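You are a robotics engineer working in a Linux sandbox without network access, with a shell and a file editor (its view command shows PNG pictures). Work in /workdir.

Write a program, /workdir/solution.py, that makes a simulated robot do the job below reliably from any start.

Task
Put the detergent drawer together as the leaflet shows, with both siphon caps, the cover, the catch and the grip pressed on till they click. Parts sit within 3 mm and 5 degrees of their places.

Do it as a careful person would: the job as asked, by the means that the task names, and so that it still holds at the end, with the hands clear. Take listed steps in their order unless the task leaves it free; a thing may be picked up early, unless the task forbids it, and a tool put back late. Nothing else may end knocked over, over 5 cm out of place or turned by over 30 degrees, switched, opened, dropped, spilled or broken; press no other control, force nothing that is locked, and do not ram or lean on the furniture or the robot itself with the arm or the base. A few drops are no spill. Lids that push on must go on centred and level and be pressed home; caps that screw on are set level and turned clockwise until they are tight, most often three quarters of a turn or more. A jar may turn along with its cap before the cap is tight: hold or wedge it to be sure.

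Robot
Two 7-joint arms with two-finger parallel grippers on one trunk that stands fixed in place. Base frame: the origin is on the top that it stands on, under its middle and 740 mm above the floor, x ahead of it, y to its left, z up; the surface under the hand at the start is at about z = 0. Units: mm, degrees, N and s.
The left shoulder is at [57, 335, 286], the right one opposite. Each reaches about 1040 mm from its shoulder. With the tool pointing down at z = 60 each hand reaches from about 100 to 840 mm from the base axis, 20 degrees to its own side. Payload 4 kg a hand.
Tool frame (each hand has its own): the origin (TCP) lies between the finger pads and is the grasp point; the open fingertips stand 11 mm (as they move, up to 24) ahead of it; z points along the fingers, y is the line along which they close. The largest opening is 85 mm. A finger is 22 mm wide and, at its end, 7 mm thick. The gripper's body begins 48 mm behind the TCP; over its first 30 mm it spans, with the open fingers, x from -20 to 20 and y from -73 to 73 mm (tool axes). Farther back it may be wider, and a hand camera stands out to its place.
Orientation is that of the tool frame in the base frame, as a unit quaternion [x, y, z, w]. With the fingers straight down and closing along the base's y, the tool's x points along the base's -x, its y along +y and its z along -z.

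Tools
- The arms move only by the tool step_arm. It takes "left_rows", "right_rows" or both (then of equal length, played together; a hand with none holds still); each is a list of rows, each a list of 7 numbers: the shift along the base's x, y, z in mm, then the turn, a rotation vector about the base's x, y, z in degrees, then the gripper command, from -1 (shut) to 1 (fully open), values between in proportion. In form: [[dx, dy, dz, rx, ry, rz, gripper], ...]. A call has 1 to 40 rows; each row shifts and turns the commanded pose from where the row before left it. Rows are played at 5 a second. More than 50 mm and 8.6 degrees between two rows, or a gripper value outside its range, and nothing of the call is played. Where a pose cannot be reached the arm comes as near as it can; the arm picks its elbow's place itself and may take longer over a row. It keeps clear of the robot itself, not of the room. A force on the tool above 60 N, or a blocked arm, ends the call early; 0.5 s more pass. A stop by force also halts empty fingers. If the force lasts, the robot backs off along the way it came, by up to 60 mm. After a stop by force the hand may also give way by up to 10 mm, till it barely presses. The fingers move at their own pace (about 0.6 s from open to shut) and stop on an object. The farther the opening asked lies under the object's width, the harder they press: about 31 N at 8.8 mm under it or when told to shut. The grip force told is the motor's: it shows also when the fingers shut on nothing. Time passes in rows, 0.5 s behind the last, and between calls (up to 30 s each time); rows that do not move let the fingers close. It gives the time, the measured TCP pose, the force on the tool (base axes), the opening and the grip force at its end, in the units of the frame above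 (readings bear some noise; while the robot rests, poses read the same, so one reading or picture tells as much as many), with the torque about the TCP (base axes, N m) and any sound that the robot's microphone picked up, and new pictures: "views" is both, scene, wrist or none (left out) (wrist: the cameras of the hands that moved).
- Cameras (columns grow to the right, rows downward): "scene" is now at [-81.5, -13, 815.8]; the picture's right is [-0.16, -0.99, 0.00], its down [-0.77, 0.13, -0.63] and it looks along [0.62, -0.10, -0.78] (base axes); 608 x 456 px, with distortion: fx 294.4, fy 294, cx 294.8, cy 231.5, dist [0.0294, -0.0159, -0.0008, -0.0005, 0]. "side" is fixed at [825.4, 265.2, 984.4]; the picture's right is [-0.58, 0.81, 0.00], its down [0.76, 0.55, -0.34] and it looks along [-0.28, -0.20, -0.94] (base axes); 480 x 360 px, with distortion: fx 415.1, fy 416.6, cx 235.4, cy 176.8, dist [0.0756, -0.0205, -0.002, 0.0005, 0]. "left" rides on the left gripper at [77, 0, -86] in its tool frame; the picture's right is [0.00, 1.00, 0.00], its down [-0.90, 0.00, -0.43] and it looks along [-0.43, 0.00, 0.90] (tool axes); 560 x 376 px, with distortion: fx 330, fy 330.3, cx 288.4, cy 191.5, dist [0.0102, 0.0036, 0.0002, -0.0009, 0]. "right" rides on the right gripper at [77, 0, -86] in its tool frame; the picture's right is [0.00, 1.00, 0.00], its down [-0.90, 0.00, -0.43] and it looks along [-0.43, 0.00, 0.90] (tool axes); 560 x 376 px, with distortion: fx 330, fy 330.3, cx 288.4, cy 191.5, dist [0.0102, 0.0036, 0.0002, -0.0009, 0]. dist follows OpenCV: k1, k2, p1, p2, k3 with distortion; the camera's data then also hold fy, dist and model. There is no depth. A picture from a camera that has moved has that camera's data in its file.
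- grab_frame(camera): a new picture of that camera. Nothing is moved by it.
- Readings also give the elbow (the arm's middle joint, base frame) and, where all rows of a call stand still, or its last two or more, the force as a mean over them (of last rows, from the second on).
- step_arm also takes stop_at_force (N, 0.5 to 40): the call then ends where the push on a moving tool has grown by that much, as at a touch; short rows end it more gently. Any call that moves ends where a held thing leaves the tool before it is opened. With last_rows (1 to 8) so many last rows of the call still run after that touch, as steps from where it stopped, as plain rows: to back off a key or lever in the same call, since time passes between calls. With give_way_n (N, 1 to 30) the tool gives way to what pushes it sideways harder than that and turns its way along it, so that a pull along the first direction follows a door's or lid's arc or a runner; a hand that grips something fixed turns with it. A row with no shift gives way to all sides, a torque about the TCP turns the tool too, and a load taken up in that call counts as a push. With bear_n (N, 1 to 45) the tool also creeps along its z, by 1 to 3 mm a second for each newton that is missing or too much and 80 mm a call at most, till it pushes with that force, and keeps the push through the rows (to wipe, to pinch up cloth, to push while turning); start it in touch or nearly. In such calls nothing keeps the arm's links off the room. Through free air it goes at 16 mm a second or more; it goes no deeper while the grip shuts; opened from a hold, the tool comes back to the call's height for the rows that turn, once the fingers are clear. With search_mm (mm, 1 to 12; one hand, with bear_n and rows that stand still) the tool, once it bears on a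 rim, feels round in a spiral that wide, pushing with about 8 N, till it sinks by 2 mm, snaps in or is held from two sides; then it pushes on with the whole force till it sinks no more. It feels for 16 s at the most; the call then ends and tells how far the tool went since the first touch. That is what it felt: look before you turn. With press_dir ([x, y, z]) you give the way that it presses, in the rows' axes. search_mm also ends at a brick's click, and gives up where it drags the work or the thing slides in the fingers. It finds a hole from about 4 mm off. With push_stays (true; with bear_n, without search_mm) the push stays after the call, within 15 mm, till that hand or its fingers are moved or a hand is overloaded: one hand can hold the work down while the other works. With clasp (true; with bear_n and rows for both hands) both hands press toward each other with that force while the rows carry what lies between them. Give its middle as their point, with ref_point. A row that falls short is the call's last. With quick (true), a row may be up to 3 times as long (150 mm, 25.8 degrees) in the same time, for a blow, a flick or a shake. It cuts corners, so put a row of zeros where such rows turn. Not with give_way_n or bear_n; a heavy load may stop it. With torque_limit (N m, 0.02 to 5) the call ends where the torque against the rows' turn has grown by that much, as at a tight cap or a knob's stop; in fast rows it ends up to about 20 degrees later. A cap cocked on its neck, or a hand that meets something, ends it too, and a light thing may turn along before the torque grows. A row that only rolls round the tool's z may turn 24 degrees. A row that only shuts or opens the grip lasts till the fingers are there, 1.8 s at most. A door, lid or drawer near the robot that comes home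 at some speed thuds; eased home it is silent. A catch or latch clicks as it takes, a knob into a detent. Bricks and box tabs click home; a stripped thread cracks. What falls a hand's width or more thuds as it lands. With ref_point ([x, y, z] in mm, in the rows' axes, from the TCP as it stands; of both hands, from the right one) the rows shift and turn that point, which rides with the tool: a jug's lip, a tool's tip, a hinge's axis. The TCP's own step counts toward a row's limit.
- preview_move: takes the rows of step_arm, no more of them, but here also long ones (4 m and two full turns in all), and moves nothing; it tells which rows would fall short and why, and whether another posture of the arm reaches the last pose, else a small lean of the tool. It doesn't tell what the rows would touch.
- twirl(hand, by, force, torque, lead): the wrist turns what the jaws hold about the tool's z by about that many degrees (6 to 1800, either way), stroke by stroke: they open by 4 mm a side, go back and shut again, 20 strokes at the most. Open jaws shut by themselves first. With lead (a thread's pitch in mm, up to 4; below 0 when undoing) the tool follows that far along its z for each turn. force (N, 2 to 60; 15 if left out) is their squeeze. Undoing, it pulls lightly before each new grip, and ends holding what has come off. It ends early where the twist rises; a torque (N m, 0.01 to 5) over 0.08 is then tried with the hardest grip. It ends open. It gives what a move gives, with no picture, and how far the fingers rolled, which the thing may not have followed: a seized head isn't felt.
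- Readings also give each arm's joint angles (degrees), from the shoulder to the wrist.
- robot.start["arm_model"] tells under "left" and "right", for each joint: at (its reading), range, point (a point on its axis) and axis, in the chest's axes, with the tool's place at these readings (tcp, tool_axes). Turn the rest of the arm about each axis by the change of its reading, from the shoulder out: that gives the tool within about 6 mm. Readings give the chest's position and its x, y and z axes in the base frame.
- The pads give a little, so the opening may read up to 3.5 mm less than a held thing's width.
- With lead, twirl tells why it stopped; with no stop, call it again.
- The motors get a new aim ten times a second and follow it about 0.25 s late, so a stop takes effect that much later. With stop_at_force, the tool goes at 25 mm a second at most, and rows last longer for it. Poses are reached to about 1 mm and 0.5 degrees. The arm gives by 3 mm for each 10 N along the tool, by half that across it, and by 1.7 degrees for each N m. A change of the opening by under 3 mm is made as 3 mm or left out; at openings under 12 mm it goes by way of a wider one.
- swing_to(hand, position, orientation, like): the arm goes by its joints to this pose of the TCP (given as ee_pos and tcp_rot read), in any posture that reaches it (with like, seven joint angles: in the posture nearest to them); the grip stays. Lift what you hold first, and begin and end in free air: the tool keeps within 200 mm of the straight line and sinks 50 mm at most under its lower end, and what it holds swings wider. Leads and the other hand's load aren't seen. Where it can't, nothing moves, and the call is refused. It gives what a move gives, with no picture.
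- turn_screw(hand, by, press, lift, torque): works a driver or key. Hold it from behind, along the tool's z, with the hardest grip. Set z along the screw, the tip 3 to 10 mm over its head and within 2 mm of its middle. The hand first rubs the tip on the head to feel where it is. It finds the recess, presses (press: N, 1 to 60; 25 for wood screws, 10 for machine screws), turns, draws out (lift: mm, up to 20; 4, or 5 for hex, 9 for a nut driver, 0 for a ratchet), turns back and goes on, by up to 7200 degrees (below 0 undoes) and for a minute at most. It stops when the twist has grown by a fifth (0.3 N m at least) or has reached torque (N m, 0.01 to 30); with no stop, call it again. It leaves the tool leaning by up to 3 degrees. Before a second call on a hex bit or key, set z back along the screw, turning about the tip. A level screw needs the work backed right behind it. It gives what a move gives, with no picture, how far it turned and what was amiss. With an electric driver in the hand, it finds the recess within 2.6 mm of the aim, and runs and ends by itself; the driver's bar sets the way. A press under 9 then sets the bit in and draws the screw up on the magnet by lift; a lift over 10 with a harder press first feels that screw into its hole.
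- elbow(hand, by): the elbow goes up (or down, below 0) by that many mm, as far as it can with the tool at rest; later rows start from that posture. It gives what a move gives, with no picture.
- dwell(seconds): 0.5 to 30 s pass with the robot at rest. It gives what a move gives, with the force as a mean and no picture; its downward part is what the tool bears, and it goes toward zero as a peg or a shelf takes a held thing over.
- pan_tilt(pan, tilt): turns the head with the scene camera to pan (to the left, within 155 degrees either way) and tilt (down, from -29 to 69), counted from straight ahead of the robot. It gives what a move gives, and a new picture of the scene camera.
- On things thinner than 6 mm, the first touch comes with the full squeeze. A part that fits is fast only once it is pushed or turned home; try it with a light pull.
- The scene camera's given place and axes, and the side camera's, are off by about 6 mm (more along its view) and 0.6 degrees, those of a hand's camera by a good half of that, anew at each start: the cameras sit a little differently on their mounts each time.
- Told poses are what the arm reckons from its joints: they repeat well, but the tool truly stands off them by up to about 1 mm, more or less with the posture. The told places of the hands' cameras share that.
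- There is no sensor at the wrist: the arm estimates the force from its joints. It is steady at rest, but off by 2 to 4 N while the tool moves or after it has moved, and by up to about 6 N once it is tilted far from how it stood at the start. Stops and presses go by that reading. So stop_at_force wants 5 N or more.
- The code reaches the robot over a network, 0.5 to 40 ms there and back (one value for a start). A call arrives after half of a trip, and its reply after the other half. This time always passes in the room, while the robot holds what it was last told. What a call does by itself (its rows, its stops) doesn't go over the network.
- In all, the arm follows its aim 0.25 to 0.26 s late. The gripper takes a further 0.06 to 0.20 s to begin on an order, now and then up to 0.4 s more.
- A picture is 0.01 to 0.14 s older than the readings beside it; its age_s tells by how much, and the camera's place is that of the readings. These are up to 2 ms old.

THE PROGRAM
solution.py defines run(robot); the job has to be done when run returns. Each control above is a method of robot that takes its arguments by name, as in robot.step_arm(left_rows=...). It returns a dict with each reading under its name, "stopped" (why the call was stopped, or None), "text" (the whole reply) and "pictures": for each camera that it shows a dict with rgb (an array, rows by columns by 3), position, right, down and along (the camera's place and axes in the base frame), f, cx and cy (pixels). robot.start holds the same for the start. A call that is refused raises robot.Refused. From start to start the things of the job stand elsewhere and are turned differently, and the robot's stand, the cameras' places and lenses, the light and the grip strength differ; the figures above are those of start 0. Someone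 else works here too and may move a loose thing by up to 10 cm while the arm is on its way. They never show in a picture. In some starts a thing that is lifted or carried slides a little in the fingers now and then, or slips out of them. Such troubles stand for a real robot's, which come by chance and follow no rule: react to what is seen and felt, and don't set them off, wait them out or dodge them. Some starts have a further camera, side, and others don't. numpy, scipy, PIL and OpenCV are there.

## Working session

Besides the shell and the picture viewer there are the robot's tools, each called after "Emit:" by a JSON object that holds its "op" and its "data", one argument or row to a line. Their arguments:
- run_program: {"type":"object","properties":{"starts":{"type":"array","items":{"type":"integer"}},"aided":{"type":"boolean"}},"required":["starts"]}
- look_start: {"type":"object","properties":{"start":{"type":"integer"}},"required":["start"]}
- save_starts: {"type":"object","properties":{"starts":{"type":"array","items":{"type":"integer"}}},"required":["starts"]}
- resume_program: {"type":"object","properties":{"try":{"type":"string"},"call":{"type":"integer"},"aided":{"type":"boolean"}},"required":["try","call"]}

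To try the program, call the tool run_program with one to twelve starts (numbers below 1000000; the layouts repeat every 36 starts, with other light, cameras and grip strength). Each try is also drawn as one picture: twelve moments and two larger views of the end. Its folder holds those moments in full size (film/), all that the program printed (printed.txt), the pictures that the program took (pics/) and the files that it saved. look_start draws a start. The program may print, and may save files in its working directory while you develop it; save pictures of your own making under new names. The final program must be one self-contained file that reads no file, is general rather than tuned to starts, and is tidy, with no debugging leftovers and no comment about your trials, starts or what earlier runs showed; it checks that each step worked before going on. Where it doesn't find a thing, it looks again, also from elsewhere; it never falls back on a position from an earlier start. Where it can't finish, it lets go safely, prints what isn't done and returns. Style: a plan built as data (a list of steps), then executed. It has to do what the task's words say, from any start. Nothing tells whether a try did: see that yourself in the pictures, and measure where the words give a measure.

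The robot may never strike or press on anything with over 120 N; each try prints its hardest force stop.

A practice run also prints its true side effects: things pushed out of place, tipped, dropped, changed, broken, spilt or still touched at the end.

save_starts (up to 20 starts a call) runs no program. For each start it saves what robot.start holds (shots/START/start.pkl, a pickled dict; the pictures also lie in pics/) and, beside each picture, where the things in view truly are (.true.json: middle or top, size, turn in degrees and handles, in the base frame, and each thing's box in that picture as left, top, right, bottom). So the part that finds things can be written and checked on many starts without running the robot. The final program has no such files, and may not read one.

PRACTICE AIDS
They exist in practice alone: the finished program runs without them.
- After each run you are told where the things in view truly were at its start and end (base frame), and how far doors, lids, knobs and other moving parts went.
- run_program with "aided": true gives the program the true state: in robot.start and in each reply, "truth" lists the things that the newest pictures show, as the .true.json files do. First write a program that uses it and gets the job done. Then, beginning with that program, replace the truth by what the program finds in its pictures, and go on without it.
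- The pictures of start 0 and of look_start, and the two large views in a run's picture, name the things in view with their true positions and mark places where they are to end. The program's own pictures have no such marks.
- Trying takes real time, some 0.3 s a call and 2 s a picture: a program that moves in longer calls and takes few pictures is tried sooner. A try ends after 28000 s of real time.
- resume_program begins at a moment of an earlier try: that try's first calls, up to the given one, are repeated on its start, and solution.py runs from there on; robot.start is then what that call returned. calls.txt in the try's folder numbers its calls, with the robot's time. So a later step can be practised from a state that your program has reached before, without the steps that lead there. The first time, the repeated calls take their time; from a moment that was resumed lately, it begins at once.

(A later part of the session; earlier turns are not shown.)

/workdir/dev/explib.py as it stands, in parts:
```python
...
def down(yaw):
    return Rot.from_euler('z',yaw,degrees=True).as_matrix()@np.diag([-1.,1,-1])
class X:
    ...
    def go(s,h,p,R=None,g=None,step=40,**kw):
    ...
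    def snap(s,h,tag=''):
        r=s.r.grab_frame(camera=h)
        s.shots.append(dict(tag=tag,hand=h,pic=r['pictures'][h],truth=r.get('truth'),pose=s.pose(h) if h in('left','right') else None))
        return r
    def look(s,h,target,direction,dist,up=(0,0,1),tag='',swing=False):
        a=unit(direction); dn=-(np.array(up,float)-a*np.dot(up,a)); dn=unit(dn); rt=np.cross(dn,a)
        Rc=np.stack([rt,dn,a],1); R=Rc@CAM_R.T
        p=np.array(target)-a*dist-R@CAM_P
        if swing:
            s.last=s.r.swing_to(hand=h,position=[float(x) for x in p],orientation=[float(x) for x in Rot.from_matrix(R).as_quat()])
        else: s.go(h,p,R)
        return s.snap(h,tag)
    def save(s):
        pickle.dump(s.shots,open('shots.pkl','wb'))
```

```bash
cd /workdir; cat > dev/mont.py <<'E'
import pickle,numpy as np,cv2,sys
def mont(S,tags,name,cols=2,f=2):
    ims=[]
    for t in tags:
        s=[q for q in S if q['tag']==t]
        if not s: continue
        im=cv2.resize(s[0]['pic']['rgb'][...,::-1],None,fx=f,fy=f,interpolation=cv2.INTER_CUBIC)
        cv2.putText(im,t,(10,30),0,1,(0,255,255),2); ims.append(im)
    while len(ims)%cols: ims.append(ims[0]*0)
    cv2.imwrite(name,np.vstack([np.hstack(ims[i:i+cols]) for i in range(0,len(ims),cols)]))
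if __name__=='__main__':
    S=pickle.load(open(sys.argv[1]+'/shots.pkl','rb'))
    print([s['tag'] for s in S])
    mont(S,sys.argv[3].split(','),sys.argv[2],int(sys.argv[4]) if len(sys.argv)>4 else 2,float(sys.argv[5]) if len(sys.argv)>5 else 1.6)
E
python3 dev/mont.py runs/005_start0 pics/a.png top-70,top70,top,ob1,ob2,ob3; grep refused runs/005_start0/printed.txt
```

```text
['top-70', 'top0', 'top70', 'top', 'ob1', 'ob2', 'ob3', 'ob4', 'ob5', 'railtop', 'rail', 'rail2', 'ptop', 'p1', 'p2', 'p3', 'flap', 'flapside', 'cap1', 'cap2', 'cover2', 'catch', 'grip']
refused flaptop it found no way there; nothing moved
refused comb it found no way there; nothing moved
refused cap3 it found no way there; nothing moved
refused cover it found no way there; nothing moved
```

View /workdir/pics/a.png

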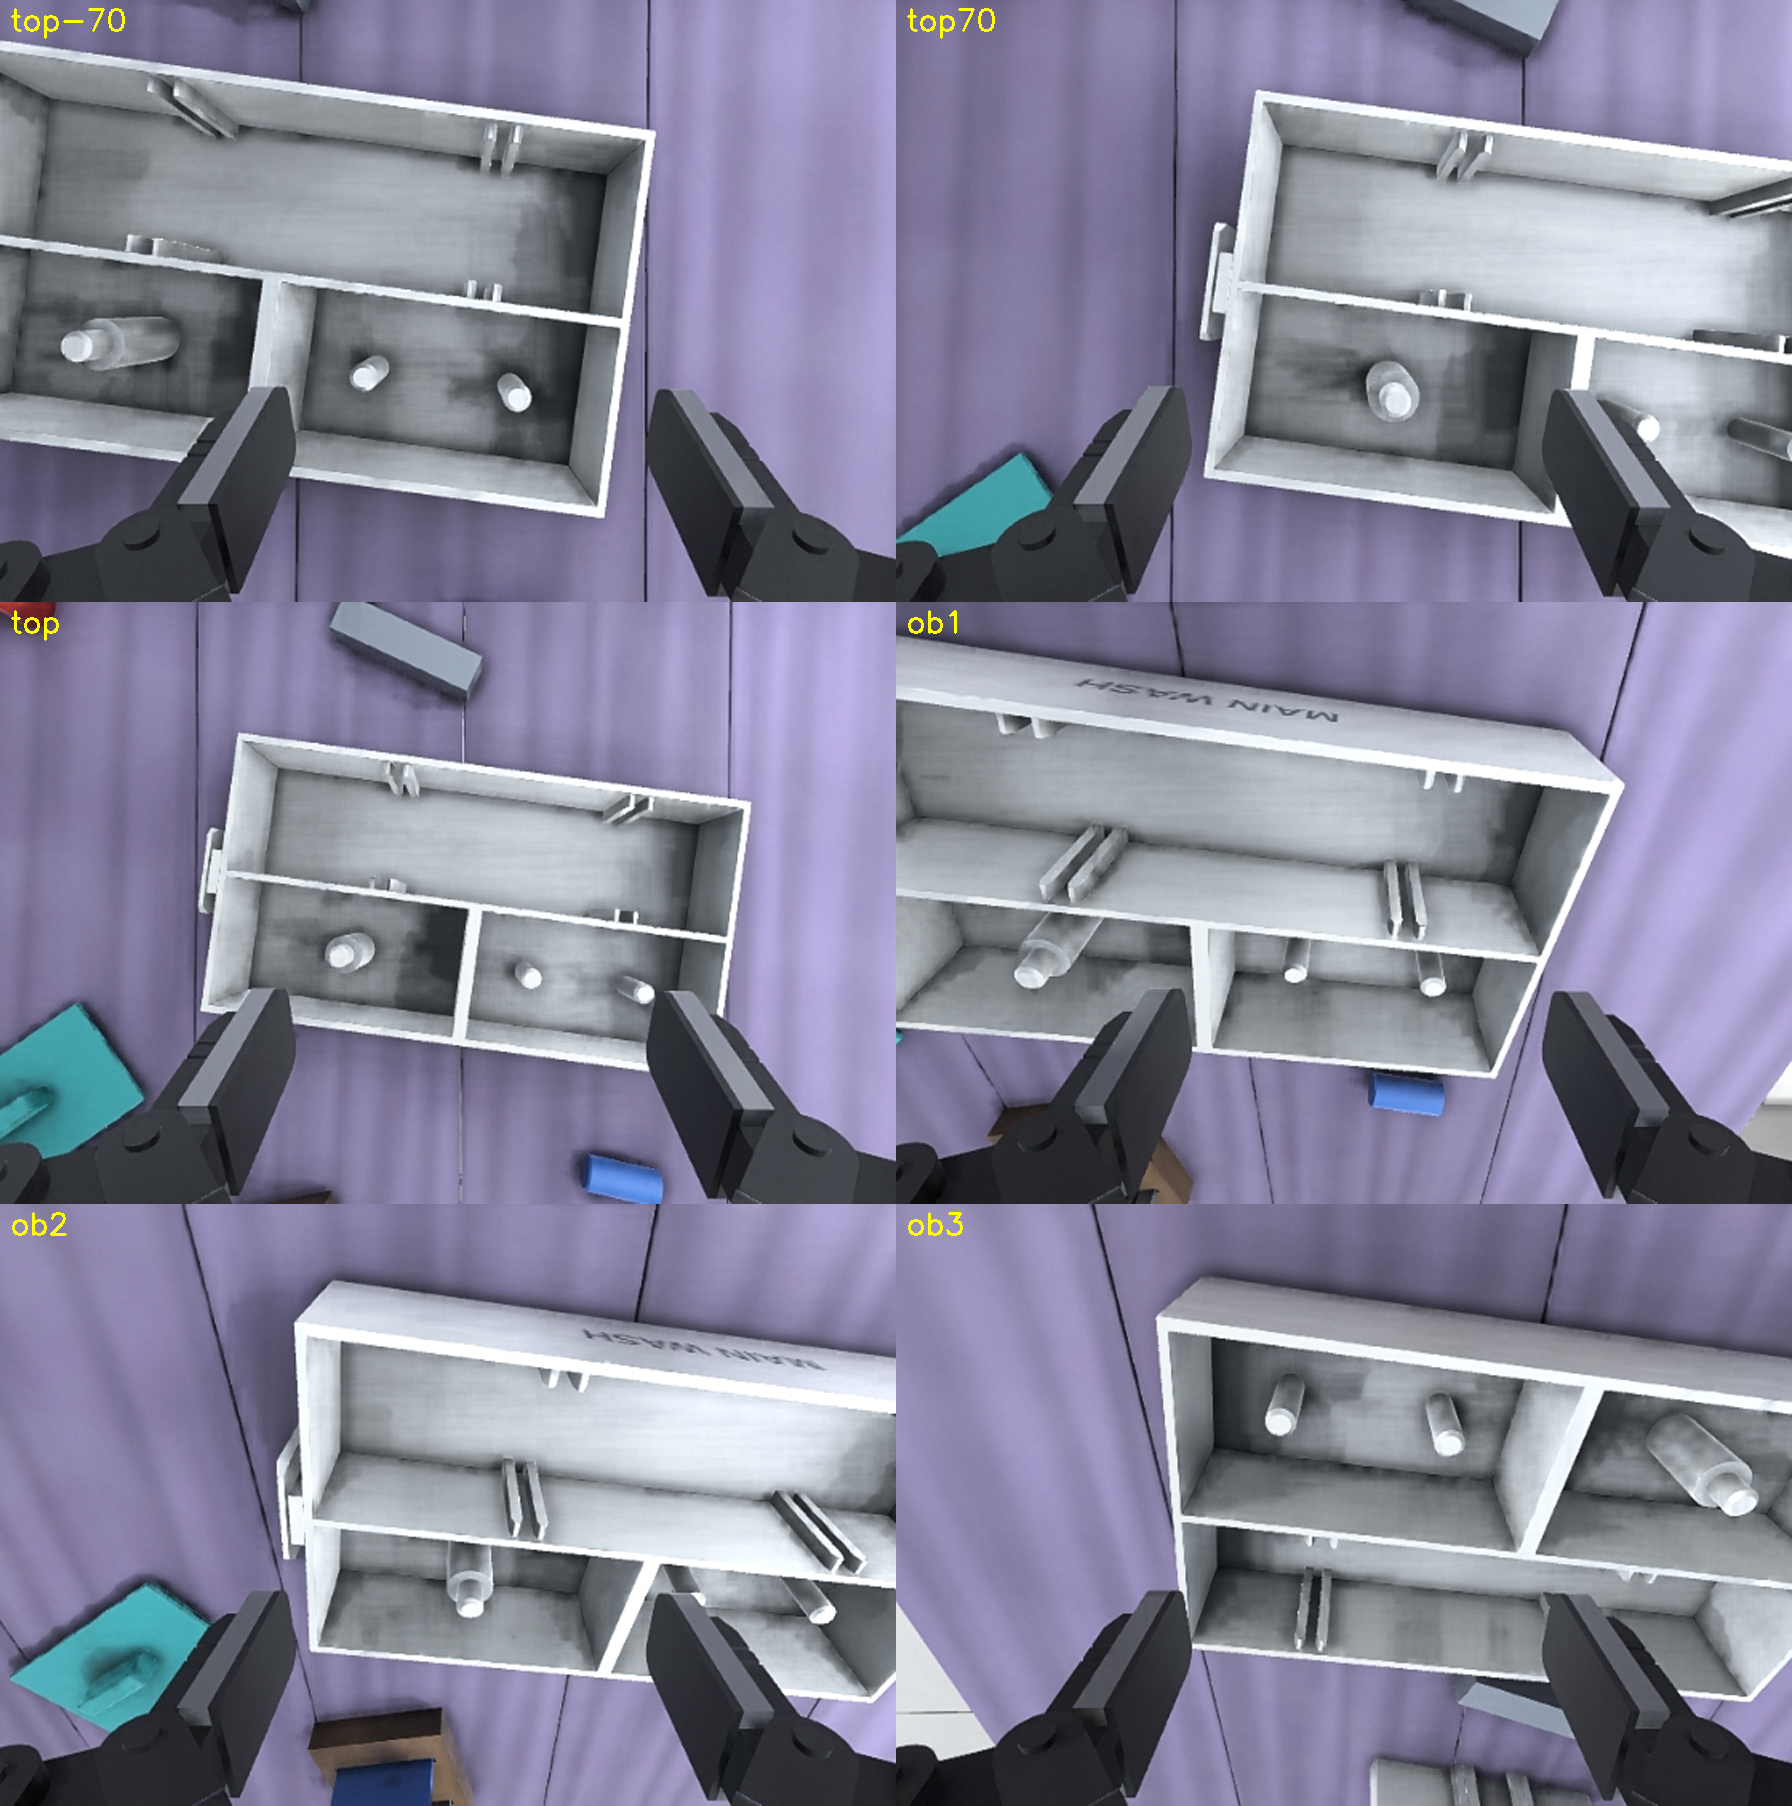

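```bash
cd /workdir; python3 dev/mont.py runs/005_start0 pics/a.png rail,rail2,ptop,p1,p2,p3 2 1.6 >/dev/null;  python3 dev/mont.py runs/005_start0 pics/b.png flap,flapside,cap1,cap2,cover2,catch 2 1.6 >/dev/null
```

```text
(no output)
```

View /workdir/pics/a.png

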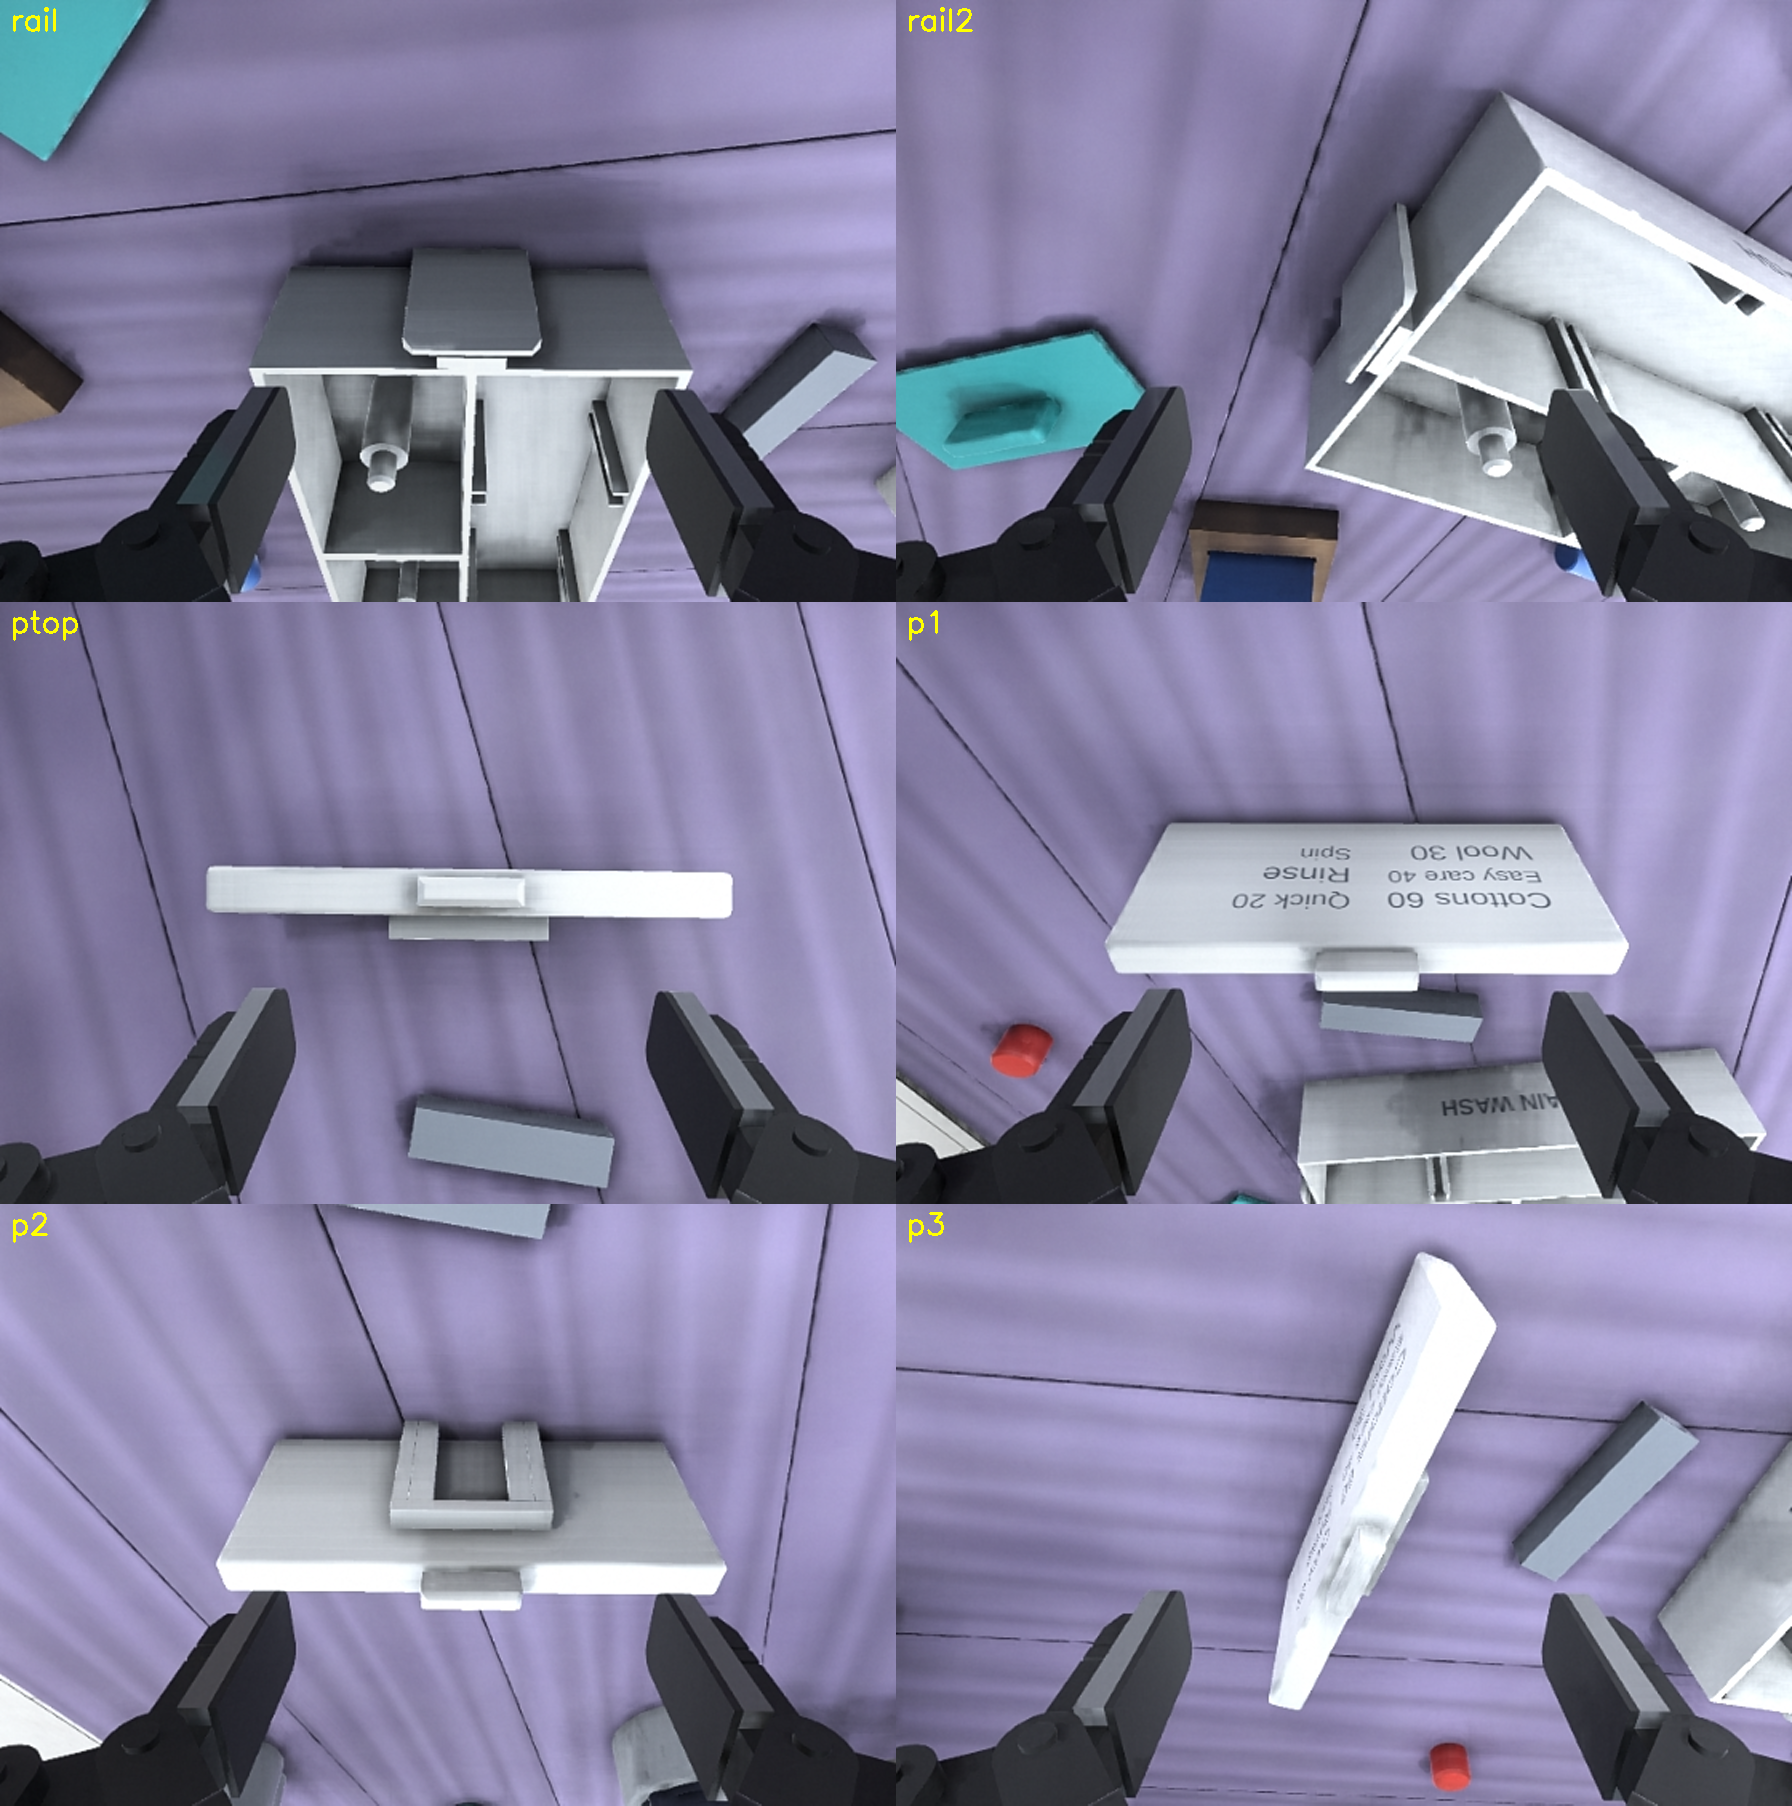

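View /workdir/pics/b.png

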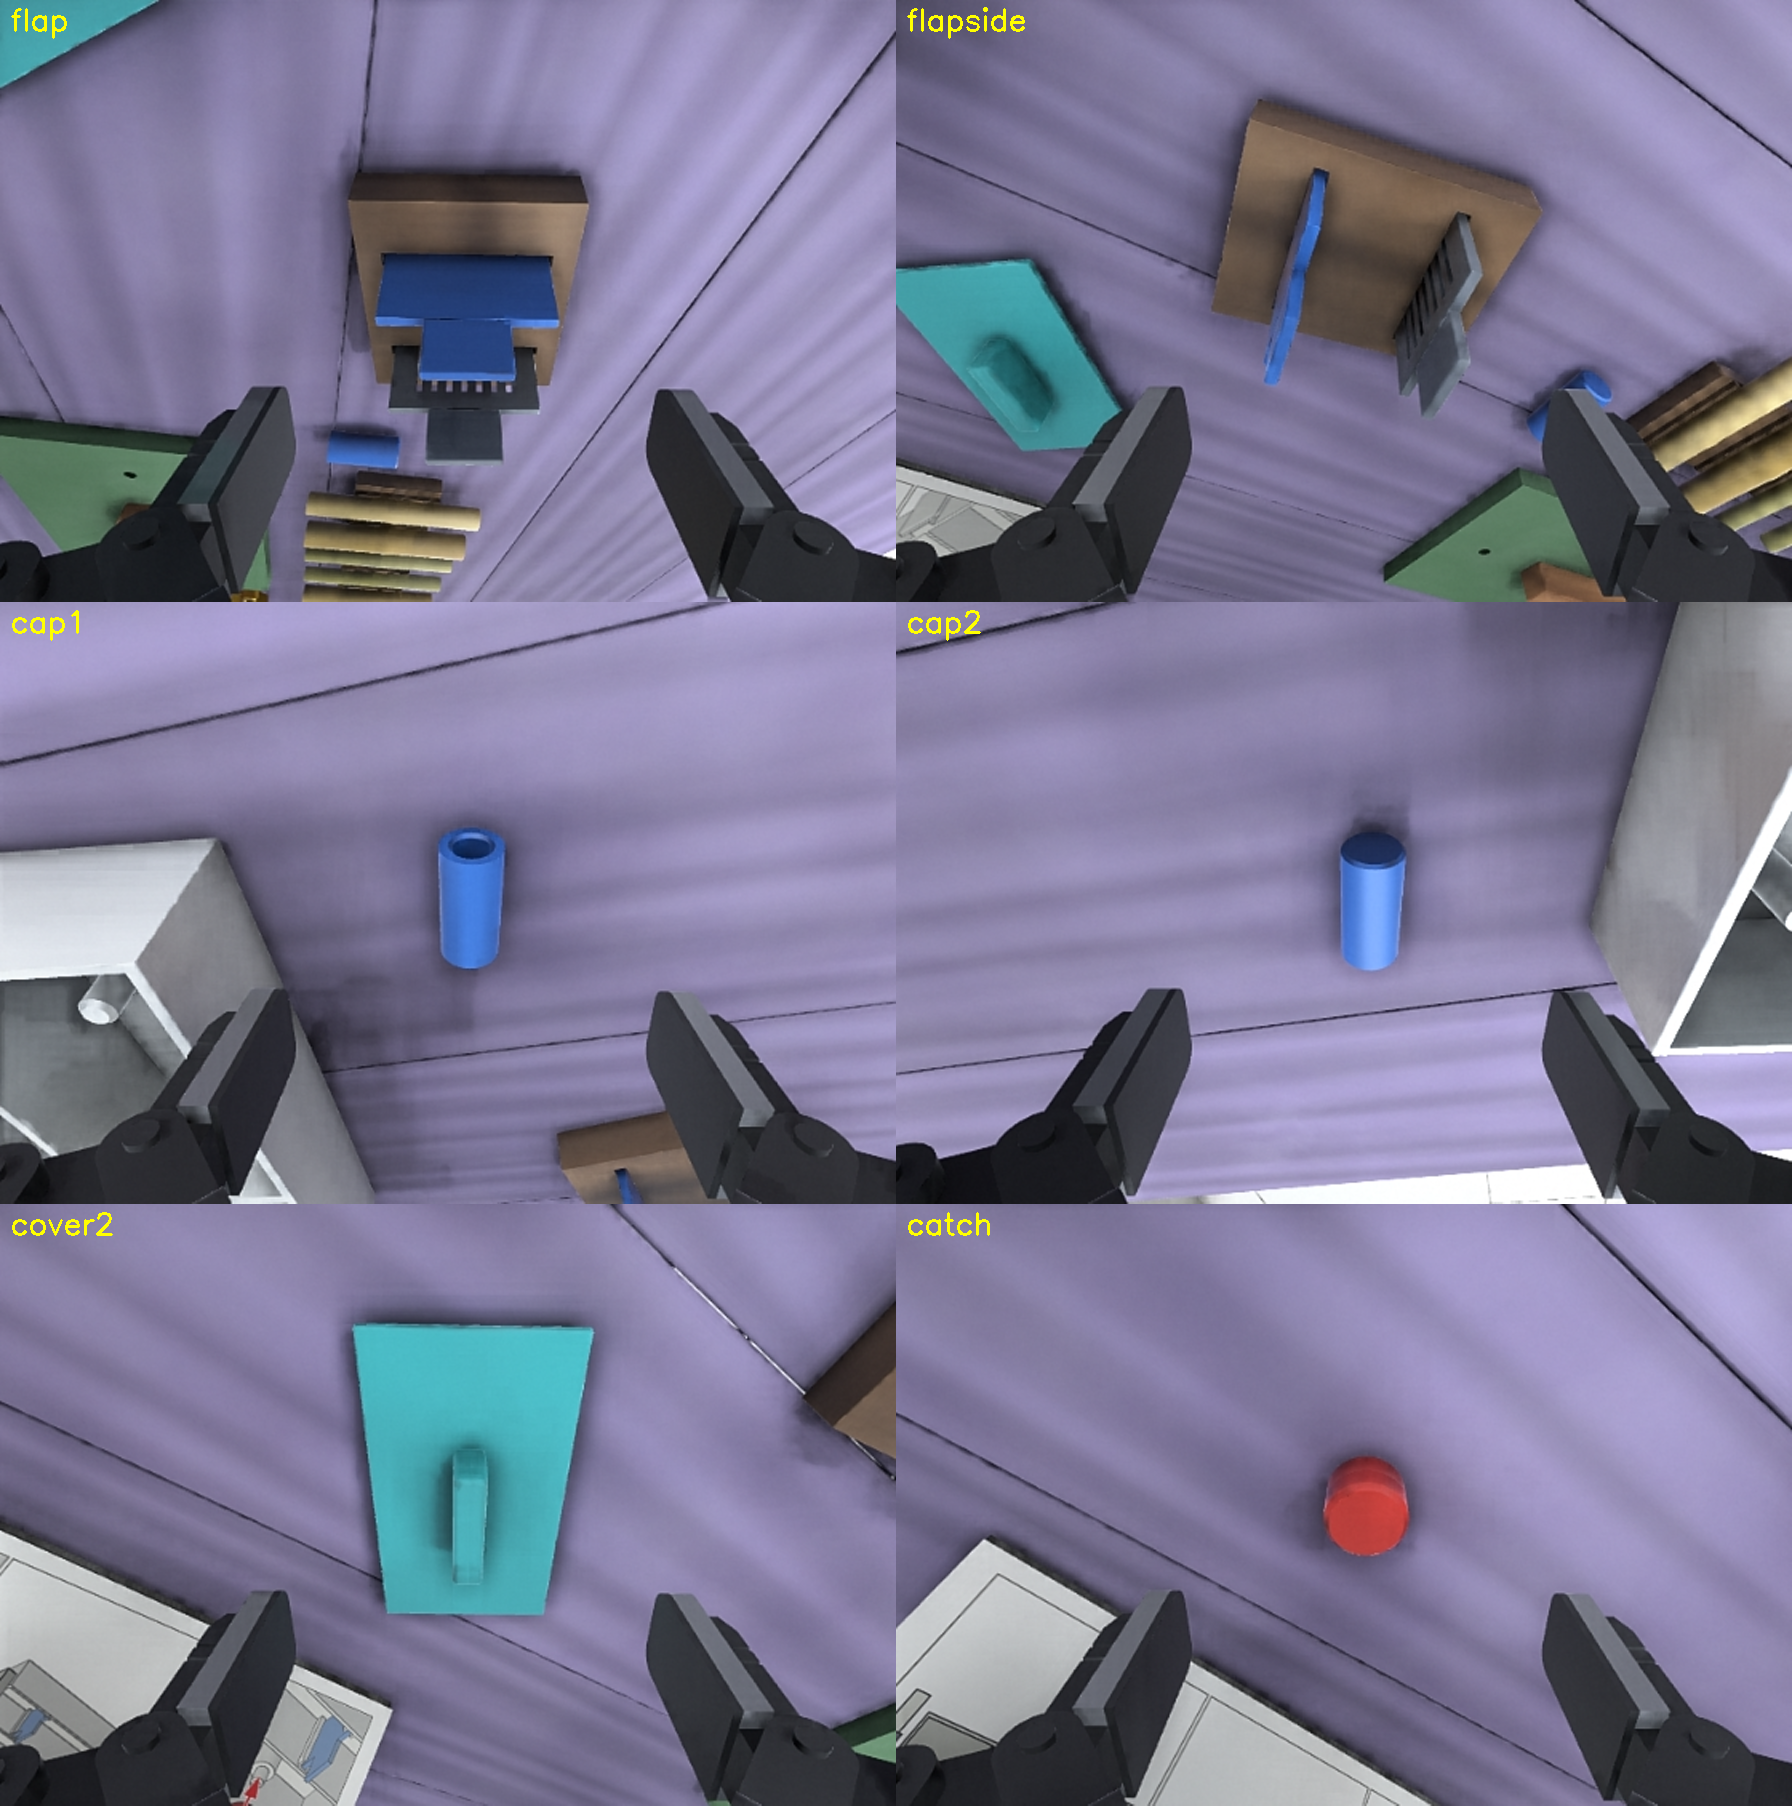

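```bash
cd /workdir; cat > dev/e3.py <<'E'
def g(w): return w/42.5-1
def sw(x,h,p,R,like=None):
    kw={} if like is None else dict(like=like)
    x.last=x.r.swing_to(hand=h,position=[float(v) for v in p],orientation=[float(v) for v in Rot.from_matrix(R).as_quat()],**kw)
def hold(x,h,gr,n=4):
    x.g[h]=gr
    x.last=x.r.step_arm(**{h+'_rows':[[0,0,0,0,0,0,gr]]*n}); print('hold',x.last[h+'_grip_width'],x.last[h+'_grasp_force'],x.last[h+'_ft_force'])
def run(robot):
    x=X(robot)
    x.go('right',[430,-200,400])
    Rl=Rot.from_euler('x',-70,degrees=True).as_matrix()@down(90)
    x.go('left',[430,200,330])
    x.go('left',[430,150,330],down(0))
    # gripper seen from the other hand
    x.look('right',[420,150,420],[0,1,-0.1],300,up=(0,0,-1),tag='g1',swing=True)
    x.go('left',[430,150,330],down(90)); x.snap('right','g2')
    hold(x,'left',-1); x.snap('left','closed'); 
    x.go('left',[430,150,330],down(0)); x.snap('right','g3')
    for w in (10,20,30,45,60,85):
        hold(x,'left',g(w)); x.snap('left',f'w{w}')
    x.go('left',[430,150,330],down(90)); hold(x,'left',g(30)); x.snap('right','g4')
    x.look('right',[430,60,330],[0,1,0.1],170,up=(0,0,-1),tag='g5')
    for name,p,yaw,z,w in [('grip',(371,73),-24+90,27,40),('catch',(346,-134),0,28,50),('cover',(624,-134),126-180,36,30),('panel',(274,81),164-90,70,40)]:
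        x.go('right',[430,-330,420])
        x.go('left',[p[0],p[1],170],down(yaw),g=g(w))
        x.go('left',[p[0],p[1],z]);x.snap('left',name+'_pre');hold(x,'left',-1)
        x.go('left',[p[0],p[1],170]);x.snap('left',name+'_held')
        x.go('left',[430,150,330],down(90))
        x.go('left',[430,110,330],Rl)
        x.look('right',[430,75,318],[0,1,0.2],170,up=(0,0,-1),tag=name+'_u')
        x.look('right',[430,75,318],[0.4,1,-0.25],170,up=(0,0,-1),tag=name+'_v')
        x.look('right',[430,75,318],[0,1,0.2],170,up=(0,0,-1),tag=name+'_x')
        x.go('right',[430,-330,420])
        x.go('left',[430,150,330],down(90))
        x.go('left',[p[0],p[1],170],down(yaw))
        x.go('left',[p[0],p[1],z+10]);x.go('left',[p[0],p[1],z+.5],step=4);hold(x,'left',g(w))
        x.go('left',[p[0],p[1],170])
    x.go('left',[510,105,170],down(-97),g=g(25))
    x.go('left',[510,105,55]); hold(x,'left',-1); x.go('left',[510,105,60]); hold(x,'left',-1)
    x.go('left',[470,205,60],down(-57),step=15);x.go('left',[470,205,55]); hold(x,'left',g(25)); x.go('left',[470,205,200])
    print(x.last['text'])
    x.save()
E
cat dev/explib.py dev/e3.py > solution.py
```

```text
(no output)
```

Emit:
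{"op": "run_program", "data": {
  "starts": [0]
}}

```text
start 0: the program ran to its end; ended at 187 s after 125 calls; force stops 2, the hardest at 60 N; side effects: none; picture: runs/006_start0/film.png
truly, at the start (base frame, mm): detergent drawer body middle [510.0, 105.0, 26.0], turned -97.0 degrees; liquid flap middle [700.0, -2.0, 38.0], turned -168.0 degrees; powder comb middle [749.0, 8.0, 38.0], turned -168.0 degrees; drawer front panel middle [274.0, 81.0, 40.0], turned 164.0 degrees; siphon cap middle [657.0, 189.0, 9.0], turned -102.0 degrees; siphon cap middle [857.0, -26.0, 9.0], turned 92.0 degrees; softener cover middle [624.0, -134.0, 13.0], turned 126.0 degrees; release catch middle [346.0, -134.0, 10.0], turned -19.0 degrees; drawer grip middle [371.0, 73.0, 8.0], turned -24.0 degrees; detergent drawer leaflet middle [455.0, -337.0, 133.0], turned 173.0 degrees; slotted drying stand middle [725.0, 3.0, 9.0], turned -168.0 degrees
truly, at the end (base frame, mm): detergent drawer body middle [500.0, 106.0, 26.0], turned -93.0 degrees; liquid flap middle [700.0, -2.0, 38.0], turned -168.0 degrees; powder comb middle [749.0, 8.0, 38.0], turned -168.0 degrees; drawer front panel middle [274.0, 81.0, 40.0], turned 164.0 degrees; siphon cap middle [657.0, 189.0, 9.0], turned -102.0 degrees; siphon cap middle [857.0, -26.0, 9.0], turned 92.0 degrees; softener cover middle [629.0, -131.0, 13.0], turned 121.0 degrees; release catch middle [346.0, -134.0, 10.0], turned -19.0 degrees; drawer grip middle [371.0, 71.0, 8.0], turned -24.0 degrees; detergent drawer leaflet middle [455.0, -337.0, 133.0], turned 173.0 degrees; slotted drying stand middle [725.0, 3.0, 9.0], turned -168.0 degrees
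 -42.6]
go left [430 150 330] err [-0.7  0.2  0.3] [-0.1 -0.2 -0.1] F [0.2, 0.5, -0.8] w 21.6 j [-20.2, 46.7, -99.2, 84.7, 47.1, 100.2, 17.8]
go left [274  81 170] err [-0.2 -0.5 -0.2] [-0.   0.3  0.2] F [0.9, -0.2, -1.0] w 21.6 j [-4.5, 50.7, -92.6, 117.8, 53.0, 74.6, -3.3]
go left [274  81  80] err [ 0.1  0.4 -0.6] [0. 0. 0.] F [-1.0, 0.1, -1.4] w 21.6 j [1.0, 58.4, -81.0, 124.8, 66.9, 65.8, -12.4]
go left [274.   81.   70.5] err [ 0.6 -0.3  3. ] [ 0.1 -0.1  0.2] F [-0.7, -0.4, 4.9] w 21.6 j [1.5, 58.8, -80.0, 125.0, 67.8, 65.2, -13.0]
hold 40.0 0.1 [0.0, -0.8, -0.6]
go left [274  81 170] err [-0.5  0.9 -2.2] [-0.1  0.1 -0.2] F [-0.2, -0.7, 0.7] w 40.0 j [-4.5, 50.8, -92.7, 118.3, 53.3, 74.4, -3.8]
go left [510 105 170] err [-19.9  -3.3  -1.1] [-0.2  0.1 14.9] F [-0.8, -0.1, 0.0] w 24.8 j [-4.7, 85.1, -117.6, 89.1, 84.9, 117.3, 175.3]
go left [510 105  55] err [-15.9  -3.1  86.5] [0. 0. 0.] F [0.2, -0.6, 0.5] w 24.8 j [-4.6, 89.0, -117.8, 90.5, 88.5, 117.5, 175.6]
hold 0.0 25.0 [0.0, -1.3, 0.8]
go left [510 105  60] err [-14.9  -1.6  70.9] [-0.1  0.1  0.6] F [0.2, -1.2, 0.6] w 0.0 j [-4.6, 90.3, -117.5, 91.0, 89.8, 117.6, 175.2]
hold 0.0 24.6 [0.2, -1.2, 0.6]
go left [470 205  60] err [0.6 0.3 0.4] [-0.2 -0.  -0.1] F [-0.1, -0.1, 0.1] w 0.0 j [-24.7, 84.4, -97.6, 107.2, 82.5, 95.5, 153.8]
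go left [470 205  55] err [0.5 0.1 0.2] [ 0.1 -0.1  0. ] F [0.1, -0.3, 0.0] w 0.0 j [-24.5, 85.4, -97.8, 107.4, 83.4, 95.9, 153.6]
hold 24.8 0.1 [0.5, -0.3, 0.0]
go left [470 205 200] err [-0.5  0.6 -1.7] [-0.1  0.1 -0. ] F [0.2, -0.4, 0.7] w 24.8 j [-24.9, 69.6, -105.7, 98.1, 67.2, 101.6, 158.7]
clock: 187.1
left_ee_pos: [469.5, 205.6, 198.3]
left_tcp_rot: [0.478, 0.878, -0.001, 0.001]
left_ft_force: [0.2, -0.4, 0.7]
left_wrist_torque: [0.08, 0.01, -0.17]
left_grip_width: 24.8
left_grasp_force: 0.0
left_joint angles: [-24.9, 69.6, -105.7, 98.1, 67.2, 101.6, 158.7]
left_elbow: [410.2, 507.1, 438.1]
right_ee_pos: [422.0, -160.5, 383.2]
right_tcp_rot: [0.558, -0.554, -0.441, -0.432]
right_ft_force: [-2.7, 0.2, -3.5]
right_wrist_torque: [0.44, 0.25, -0.32]
right_grip_width: 85.1
right_grasp_force: 0.1
right_joint angles: [-18.5, 22.7, 1.8, 111.2, -66.0, 95.5, -42.7]
right_elbow: [211.9, -387.0, 674.1]
left joints allow a turn about the tool's z of: [20.0, -360.0]
chest position: [0.2, 0.0, 285.8]
chest axes: [[1.0, 0.0, 0.0], [0.0, 1.0, 0.0], [0.0, 0.0, 1.0]]
head pan, tilt: [-9.4, 51.2]
hardest press of base, trunk or arm so far: 52 N
stops so far: 8, the hardest at 60 N
```

```bash
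cd /workdir; grep -n -B1 -A1 -E "STOP|hold" runs/006_start0/printed.txt | cut -c1-260 | grep -v "^--" | head -70; python3 dev/mont.py runs/006_start0 pics/a.png g1,g2,g3,g4,g5,closed,grip_u,catch_u,cover_u,cover_v,panel_u,panel_v 3 1.1
```

```text
4-go left [430 150 330] err [ 0.7  0.2 -0.6] [ 0.2 -0.   0.2] F [0.1, -0.6, 0.8] w 85.1 j [-0.2, 17.5, -35.7, 84.9, 10.3, 80.9, 54.0]
5:hold 0.0 24.8 [0.1, -0.4, 0.7]
6-go left [430 150 330] err [-0.1  0.2 -0.1] [-0.2  0.2 -0.3] F [0.7, 0.2, 0.8] w 0.0 j [-13.1, 22.7, -57.1, 84.6, 18.8, 82.9, 136.0]
7:hold 9.9 0.0 [0.6, 0.0, 0.7]
8:hold 20.0 0.1 [0.6, 0.0, 0.7]
9:hold 29.9 0.1 [0.6, 0.0, 0.7]
10:hold 44.9 0.1 [0.5, -0.1, 0.7]
11:hold 60.0 0.0 [0.5, 0.0, 0.7]
12:hold 84.9 0.1 [0.5, -0.1, 0.6]
13-go left [430 150 330] err [ 0.7  0.1 -0.4] [ 0.2 -0.   0.3] F [0.5, 0.1, 0.0] w 84.9 j [0.0, 17.5, -35.5, 85.0, 10.3, 80.9, 53.7]
14:hold 29.9 0.1 [0.4, -0.2, 0.2]
15-go right [430.   -2.2 356.5] err [ 0.6  0.  -0.5] [ 0.  -0.2  0. ] F [-2.3, 0.0, -2.7] w 85.1 j [1.4, 20.7, -5.2, 113.8, -78.4, 70.7, -48.4]
16:STOP stopped in row 6 (right hand): the force on the tool passed its limit at 60 N (the readings are from after the stop); the commanded pose is now the measured one
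17-go right [ 430 -330  420] err [  0.3 162.1 -30.2] [-0.4 -0.4 -0.2] F [-3.9, 1.3, -2.1] w 85.1 j [-16.8, 19.0, 3.5, 107.6, -63.2, 93.4, -48.1]
19-go left [371  73  27] err [ 0.9 -0.5  0.9] [-0.2  0.   0.2] F [0.0, -0.1, 0.8] w 39.6 j [21.2, 41.9, -26.5, 113.5, 33.9, 32.6, 42.8]
20:hold 20.0 30.7 [0.2, -0.5, 0.8]
21-go left [371  73 170] err [-0.3  0.1  0.1] [-0.   0.  -0.1] F [-0.1, -0.7, -0.2] w 20.0 j [12.1, 27.4, -38.6, 105.5, 20.8, 54.5, 54.0]
26-go right [430.   10.5 338.3] err [ 0.1 -0.2 -1.4] [-0.   0.1  0. ] F [-3.3, -0.7, -3.0] w 85.1 j [1.2, 26.2, -6.5, 117.0, -85.0, 72.2, -38.5]
27:STOP stopped in row 7 (right hand): the arm was blocked; the commanded pose is now the measured one
28-go right [ 430 -330  420] err [ -6.7 168.8 -36.3] [0.1 0.1 0.6] F [-2.0, 0.9, -1.9] w 85.1 j [-18.3, 22.5, 2.0, 110.9, -65.9, 95.3, -43.0]
32-go left [371.   73.   27.5] err [ 0.6 -0.7  2.1] [0. 0. 0.] F [0.2, -0.4, 5.2] w 20.0 j [20.7, 41.6, -26.8, 113.8, 33.6, 32.3, 43.6]
33:hold 40.0 0.0 [0.2, 0.1, 0.6]
34-go left [371  73 170] err [-1.   0.8 -2.1] [-0.  -0.2  0. ] F [0.3, -0.9, -0.3] w 40.0 j [11.6, 27.4, -38.8, 106.1, 20.8, 53.7, 54.5]
35:STOP stopped in row 2 (right hand): the arm was blocked (forearm on something outside); the commanded pose is now the measured one
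36-go right [ 430 -330  420] err [-14.9 169.8 -32.9] [0.6 0.4 1.7] F [0.1, 0.1, -2.8] w 85.1 j [-18.4, 22.5, 1.7, 110.6, -65.1, 96.8, -43.2]
38-go left [ 346 -134   28] err [ 0.8 10.5 85.7] [-0.3 -0.2  0. ] F [-0.4, 0.5, 0.0] w 49.9 j [33.2, 50.3, -46.2, 82.2, 38.2, 63.8, 88.6]
39:hold 0.0 21.8 [0.0, 0.5, 0.2]
40-go left [ 346 -134  170] err [  0.4   7.1 -38.6] [0. 0. 0.] F [-0.4, -0.8, 0.4] w 0.0 j [33.4, 49.2, -46.8, 80.5, 37.2, 66.1, 89.3]
45-go right [430.   10.5 338.3] err [ 0.6  0.4 -0.5] [ 0.2 -0.1 -0. ] F [-3.6, -0.7, -4.8] w 85.1 j [1.1, 26.3, -6.7, 117.0, -85.2, 72.2, -38.2]
46:STOP stopped in row 7 (right hand): the arm was blocked; the commanded pose is now the measured one
47-go right [ 430 -330  420] err [ -2.7 168.6 -38. ] [-0.3 -0.1 -0.1] F [-1.5, 0.1, -0.5] w 85.1 j [-18.4, 22.6, 1.9, 111.0, -66.4, 94.7, -42.6]
51-go left [ 346.  -134.    28.5] err [ 1.2  3.9 66.9] [0. 0. 0.] F [-0.5, -0.6, 1.1] w 0.0 j [68.8, 44.2, 19.2, 83.4, -16.4, 55.2, 131.8]
52:hold 49.7 0.1 [-0.5, -0.6, 1.1]
53-go left [ 346 -134  170] err [  0.1   2.3 -29.9] [-0.1 -0.1  0. ] F [0.8, -0.2, -0.7] w 49.7 j [68.9, 40.8, 19.3, 80.5, -14.4, 61.1, 130.0]
54:STOP stopped in row 2 (right hand): the arm was blocked (hand on the other arm); the commanded pose is now the measured one
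55-go right [ 430 -330  420] err [-11.4 169.8 -34.8] [0.6 0.6 1.8] F [-2.7, -1.0, -1.5] w 85.6 j [-18.6, 22.8, 1.5, 110.7, -65.5, 96.3, -42.8]
57-go left [ 624 -134   36] err [-277.8    2.4  104.1] [0. 0. 0.] F [0.6, -0.1, -0.7] w 29.7 j [68.9, 40.8, 19.2, 80.4, -14.4, 61.2, 130.0]
58:hold 0.0 25.2 [0.5, -0.2, -0.6]
59-go left [ 624 -134  170] err [-277.9    2.4  -29.9] [0. 0. 0.] F [0.5, -0.1, -0.6] w 0.0 j [68.9, 40.8, 19.2, 80.4, -14.4, 61.2, 130.0]
64-go right [430.   10.5 338.3] err [0.  0.1 0.3] [-0.   0.1  0. ] F [-0.9, -1.4, -1.0] w 85.1 j [1.1, 26.0, -6.7, 117.0, -85.1, 72.1, -38.7]
65:STOP stopped in row 6 (right hand): the force on the tool passed its limit at 60 N (the readings are from after the stop); the commanded pose is now the measured one
66-go right [ 430 -330  420] err [ -1.5 168.4 -39.8] [-0.  -0.1 -0.5] F [-1.5, 1.5, -2.3] w 85.1 j [-18.4, 22.7, 2.0, 111.2, -66.6, 94.3, -42.7]
70-go left [ 624.  -134.    36.5] err [ 0.4 -0.5 13.6] [-0.3 -0.1  0.1] F [-5.8, 3.1, 22.6] w 0.0 j [35.7, 82.4, -56.9, 11.4, 56.1, 90.6, 175.2]
71:hold 29.9 0.1 [-0.3, -0.7, 1.2]
72-go left [ 624 -134  170] err [ -1.3   1.1 -88.8] [0. 0. 0.] F [1.1, -0.6, 0.2] w 29.9 j [37.3, 83.7, -107.6, 7.9, 106.5, 98.0, 175.4]
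73:STOP stopped in row 2 (right hand): the arm was blocked (forearm on something outside); the commanded pose is now the measured one
74-go right [ 430 -330  420] err [ -9.5 169.4 -36.6] [0.5 0.6 1.3] F [-1.8, 1.2, -3.5] w 85.1 j [-18.6, 22.6, 1.7, 111.2, -65.9, 95.6, -42.9]
76-go left [274  81  70] err [ 0.5 -0.8  0. ] [ 0.2  0.3 -0.2] F [-1.0, -0.8, -0.3] w 40.0 j [1.4, 69.4, -89.4, 125.2, 73.2, 77.9, -18.5]
77:hold 21.6 30.5 [-1.0, -0.8, -0.2]
78-go left [274  81 170] err [-0.9  0.5  0.2] [0. 0. 0.] F [-0.5, -0.5, -1.7] w 21.6 j [-2.3, 60.3, -101.6, 118.1, 58.6, 85.5, -11.4]
83-go right [430.   10.5 338.3] err [ 0.3 -0.4  0.2] [-0.1 -0.2 -0.3] F [-1.7, 0.2, -1.6] w 85.1 j [1.1, 25.8, -6.6, 117.3, -85.3, 72.0, -38.3]
84:STOP stopped in row 7 (right hand): the arm was blocked (forearm on something outside); the commanded pose is now the measured one
85-go right [ 430 -330  420] err [ -8.  169.5 -37. ] [0.6 0.5 1.2] F [-1.2, 1.3, -3.0] w 85.1 j [-18.5, 22.7, 1.8, 111.2, -66.0, 95.5, -42.6]
89-go left [274.   81.   70.5] err [ 0.6 -0.3  3. ] [ 0.1 -0.1  0.2] F [-0.7, -0.4, 4.9] w 21.6 j [1.5, 58.8, -80.0, 125.0, 67.8, 65.2, -13.0]
90:hold 40.0 0.1 [0.0, -0.8, -0.6]
91-go left [274  81 170] err [-0.5  0.9 -2.2] [-0.1  0.1 -0.2] F [-0.2, -0.7, 0.7] w 40.0 j [-4.5, 50.8, -92.7, 118.3, 53.3, 74.4, -3.8]
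93-go left [510 105  55] err [-15.9  -3.1  86.5] [0. 0. 0.] F [0.2, -0.6, 0.5] w 24.8 j [-4.6, 89.0, -117.8, 90.5, 88.5, 117.5, 175.6]
94:hold 0.0 25.0 [0.0, -1.3, 0.8]
95-go left [510 105  60] err [-14.9  -1.6  70.9] [-0.1  0.1  0.6] F [0.2, -1.2, 0.6] w 0.0 j [-4.6, 90.3, -117.5, 91.0, 89.8, 117.6, 175.2]
96:hold 0.0 24.6 [0.2, -1.2, 0.6]
97-go left [470 205  60] err [0.6 0.3 0.4] [-0.2 -0.  -0.1] F [-0.1, -0.1, 0.1] w 0.0 j [-24.7, 84.4, -97.6, 107.2, 82.5, 95.5, 153.8]
98-go left [470 205  55] err [0.5 0.1 0.2] [ 0.1 -0.1  0. ] F [0.1, -0.3, 0.0] w 0.0 j [-24.5, 85.4, -97.8, 107.4, 83.4, 95.9, 153.6]
99:hold 24.8 0.1 [0.5, -0.3, 0.0]
100-go left [470 205 200] err [-0.5  0.6 -1.7] [-0.1  0.1 -0. ] F [0.2, -0.4, 0.7] w 24.8 j [-24.9, 69.6, -105.7, 98.1, 67.2, 101.6, 158.7]
['g1', 'g2', 'closed', 'g3', 'w10', 'w20', 'w30', 'w45', 'w60', 'w85', 'g4', 'g5', 'grip_pre', 'grip_held', 'grip_u', 'grip_v', 'grip_x', 'catch_pre', 'catch_held', 'catch_u', 'catch_v', 'catch_x', 'cover_pre', 'cover_held', 'cover_u', 'cover_v', 'cover_x', 'panel_pre', 'panel_held', 'panel_u', 'panel_v', 'panel_x']
```

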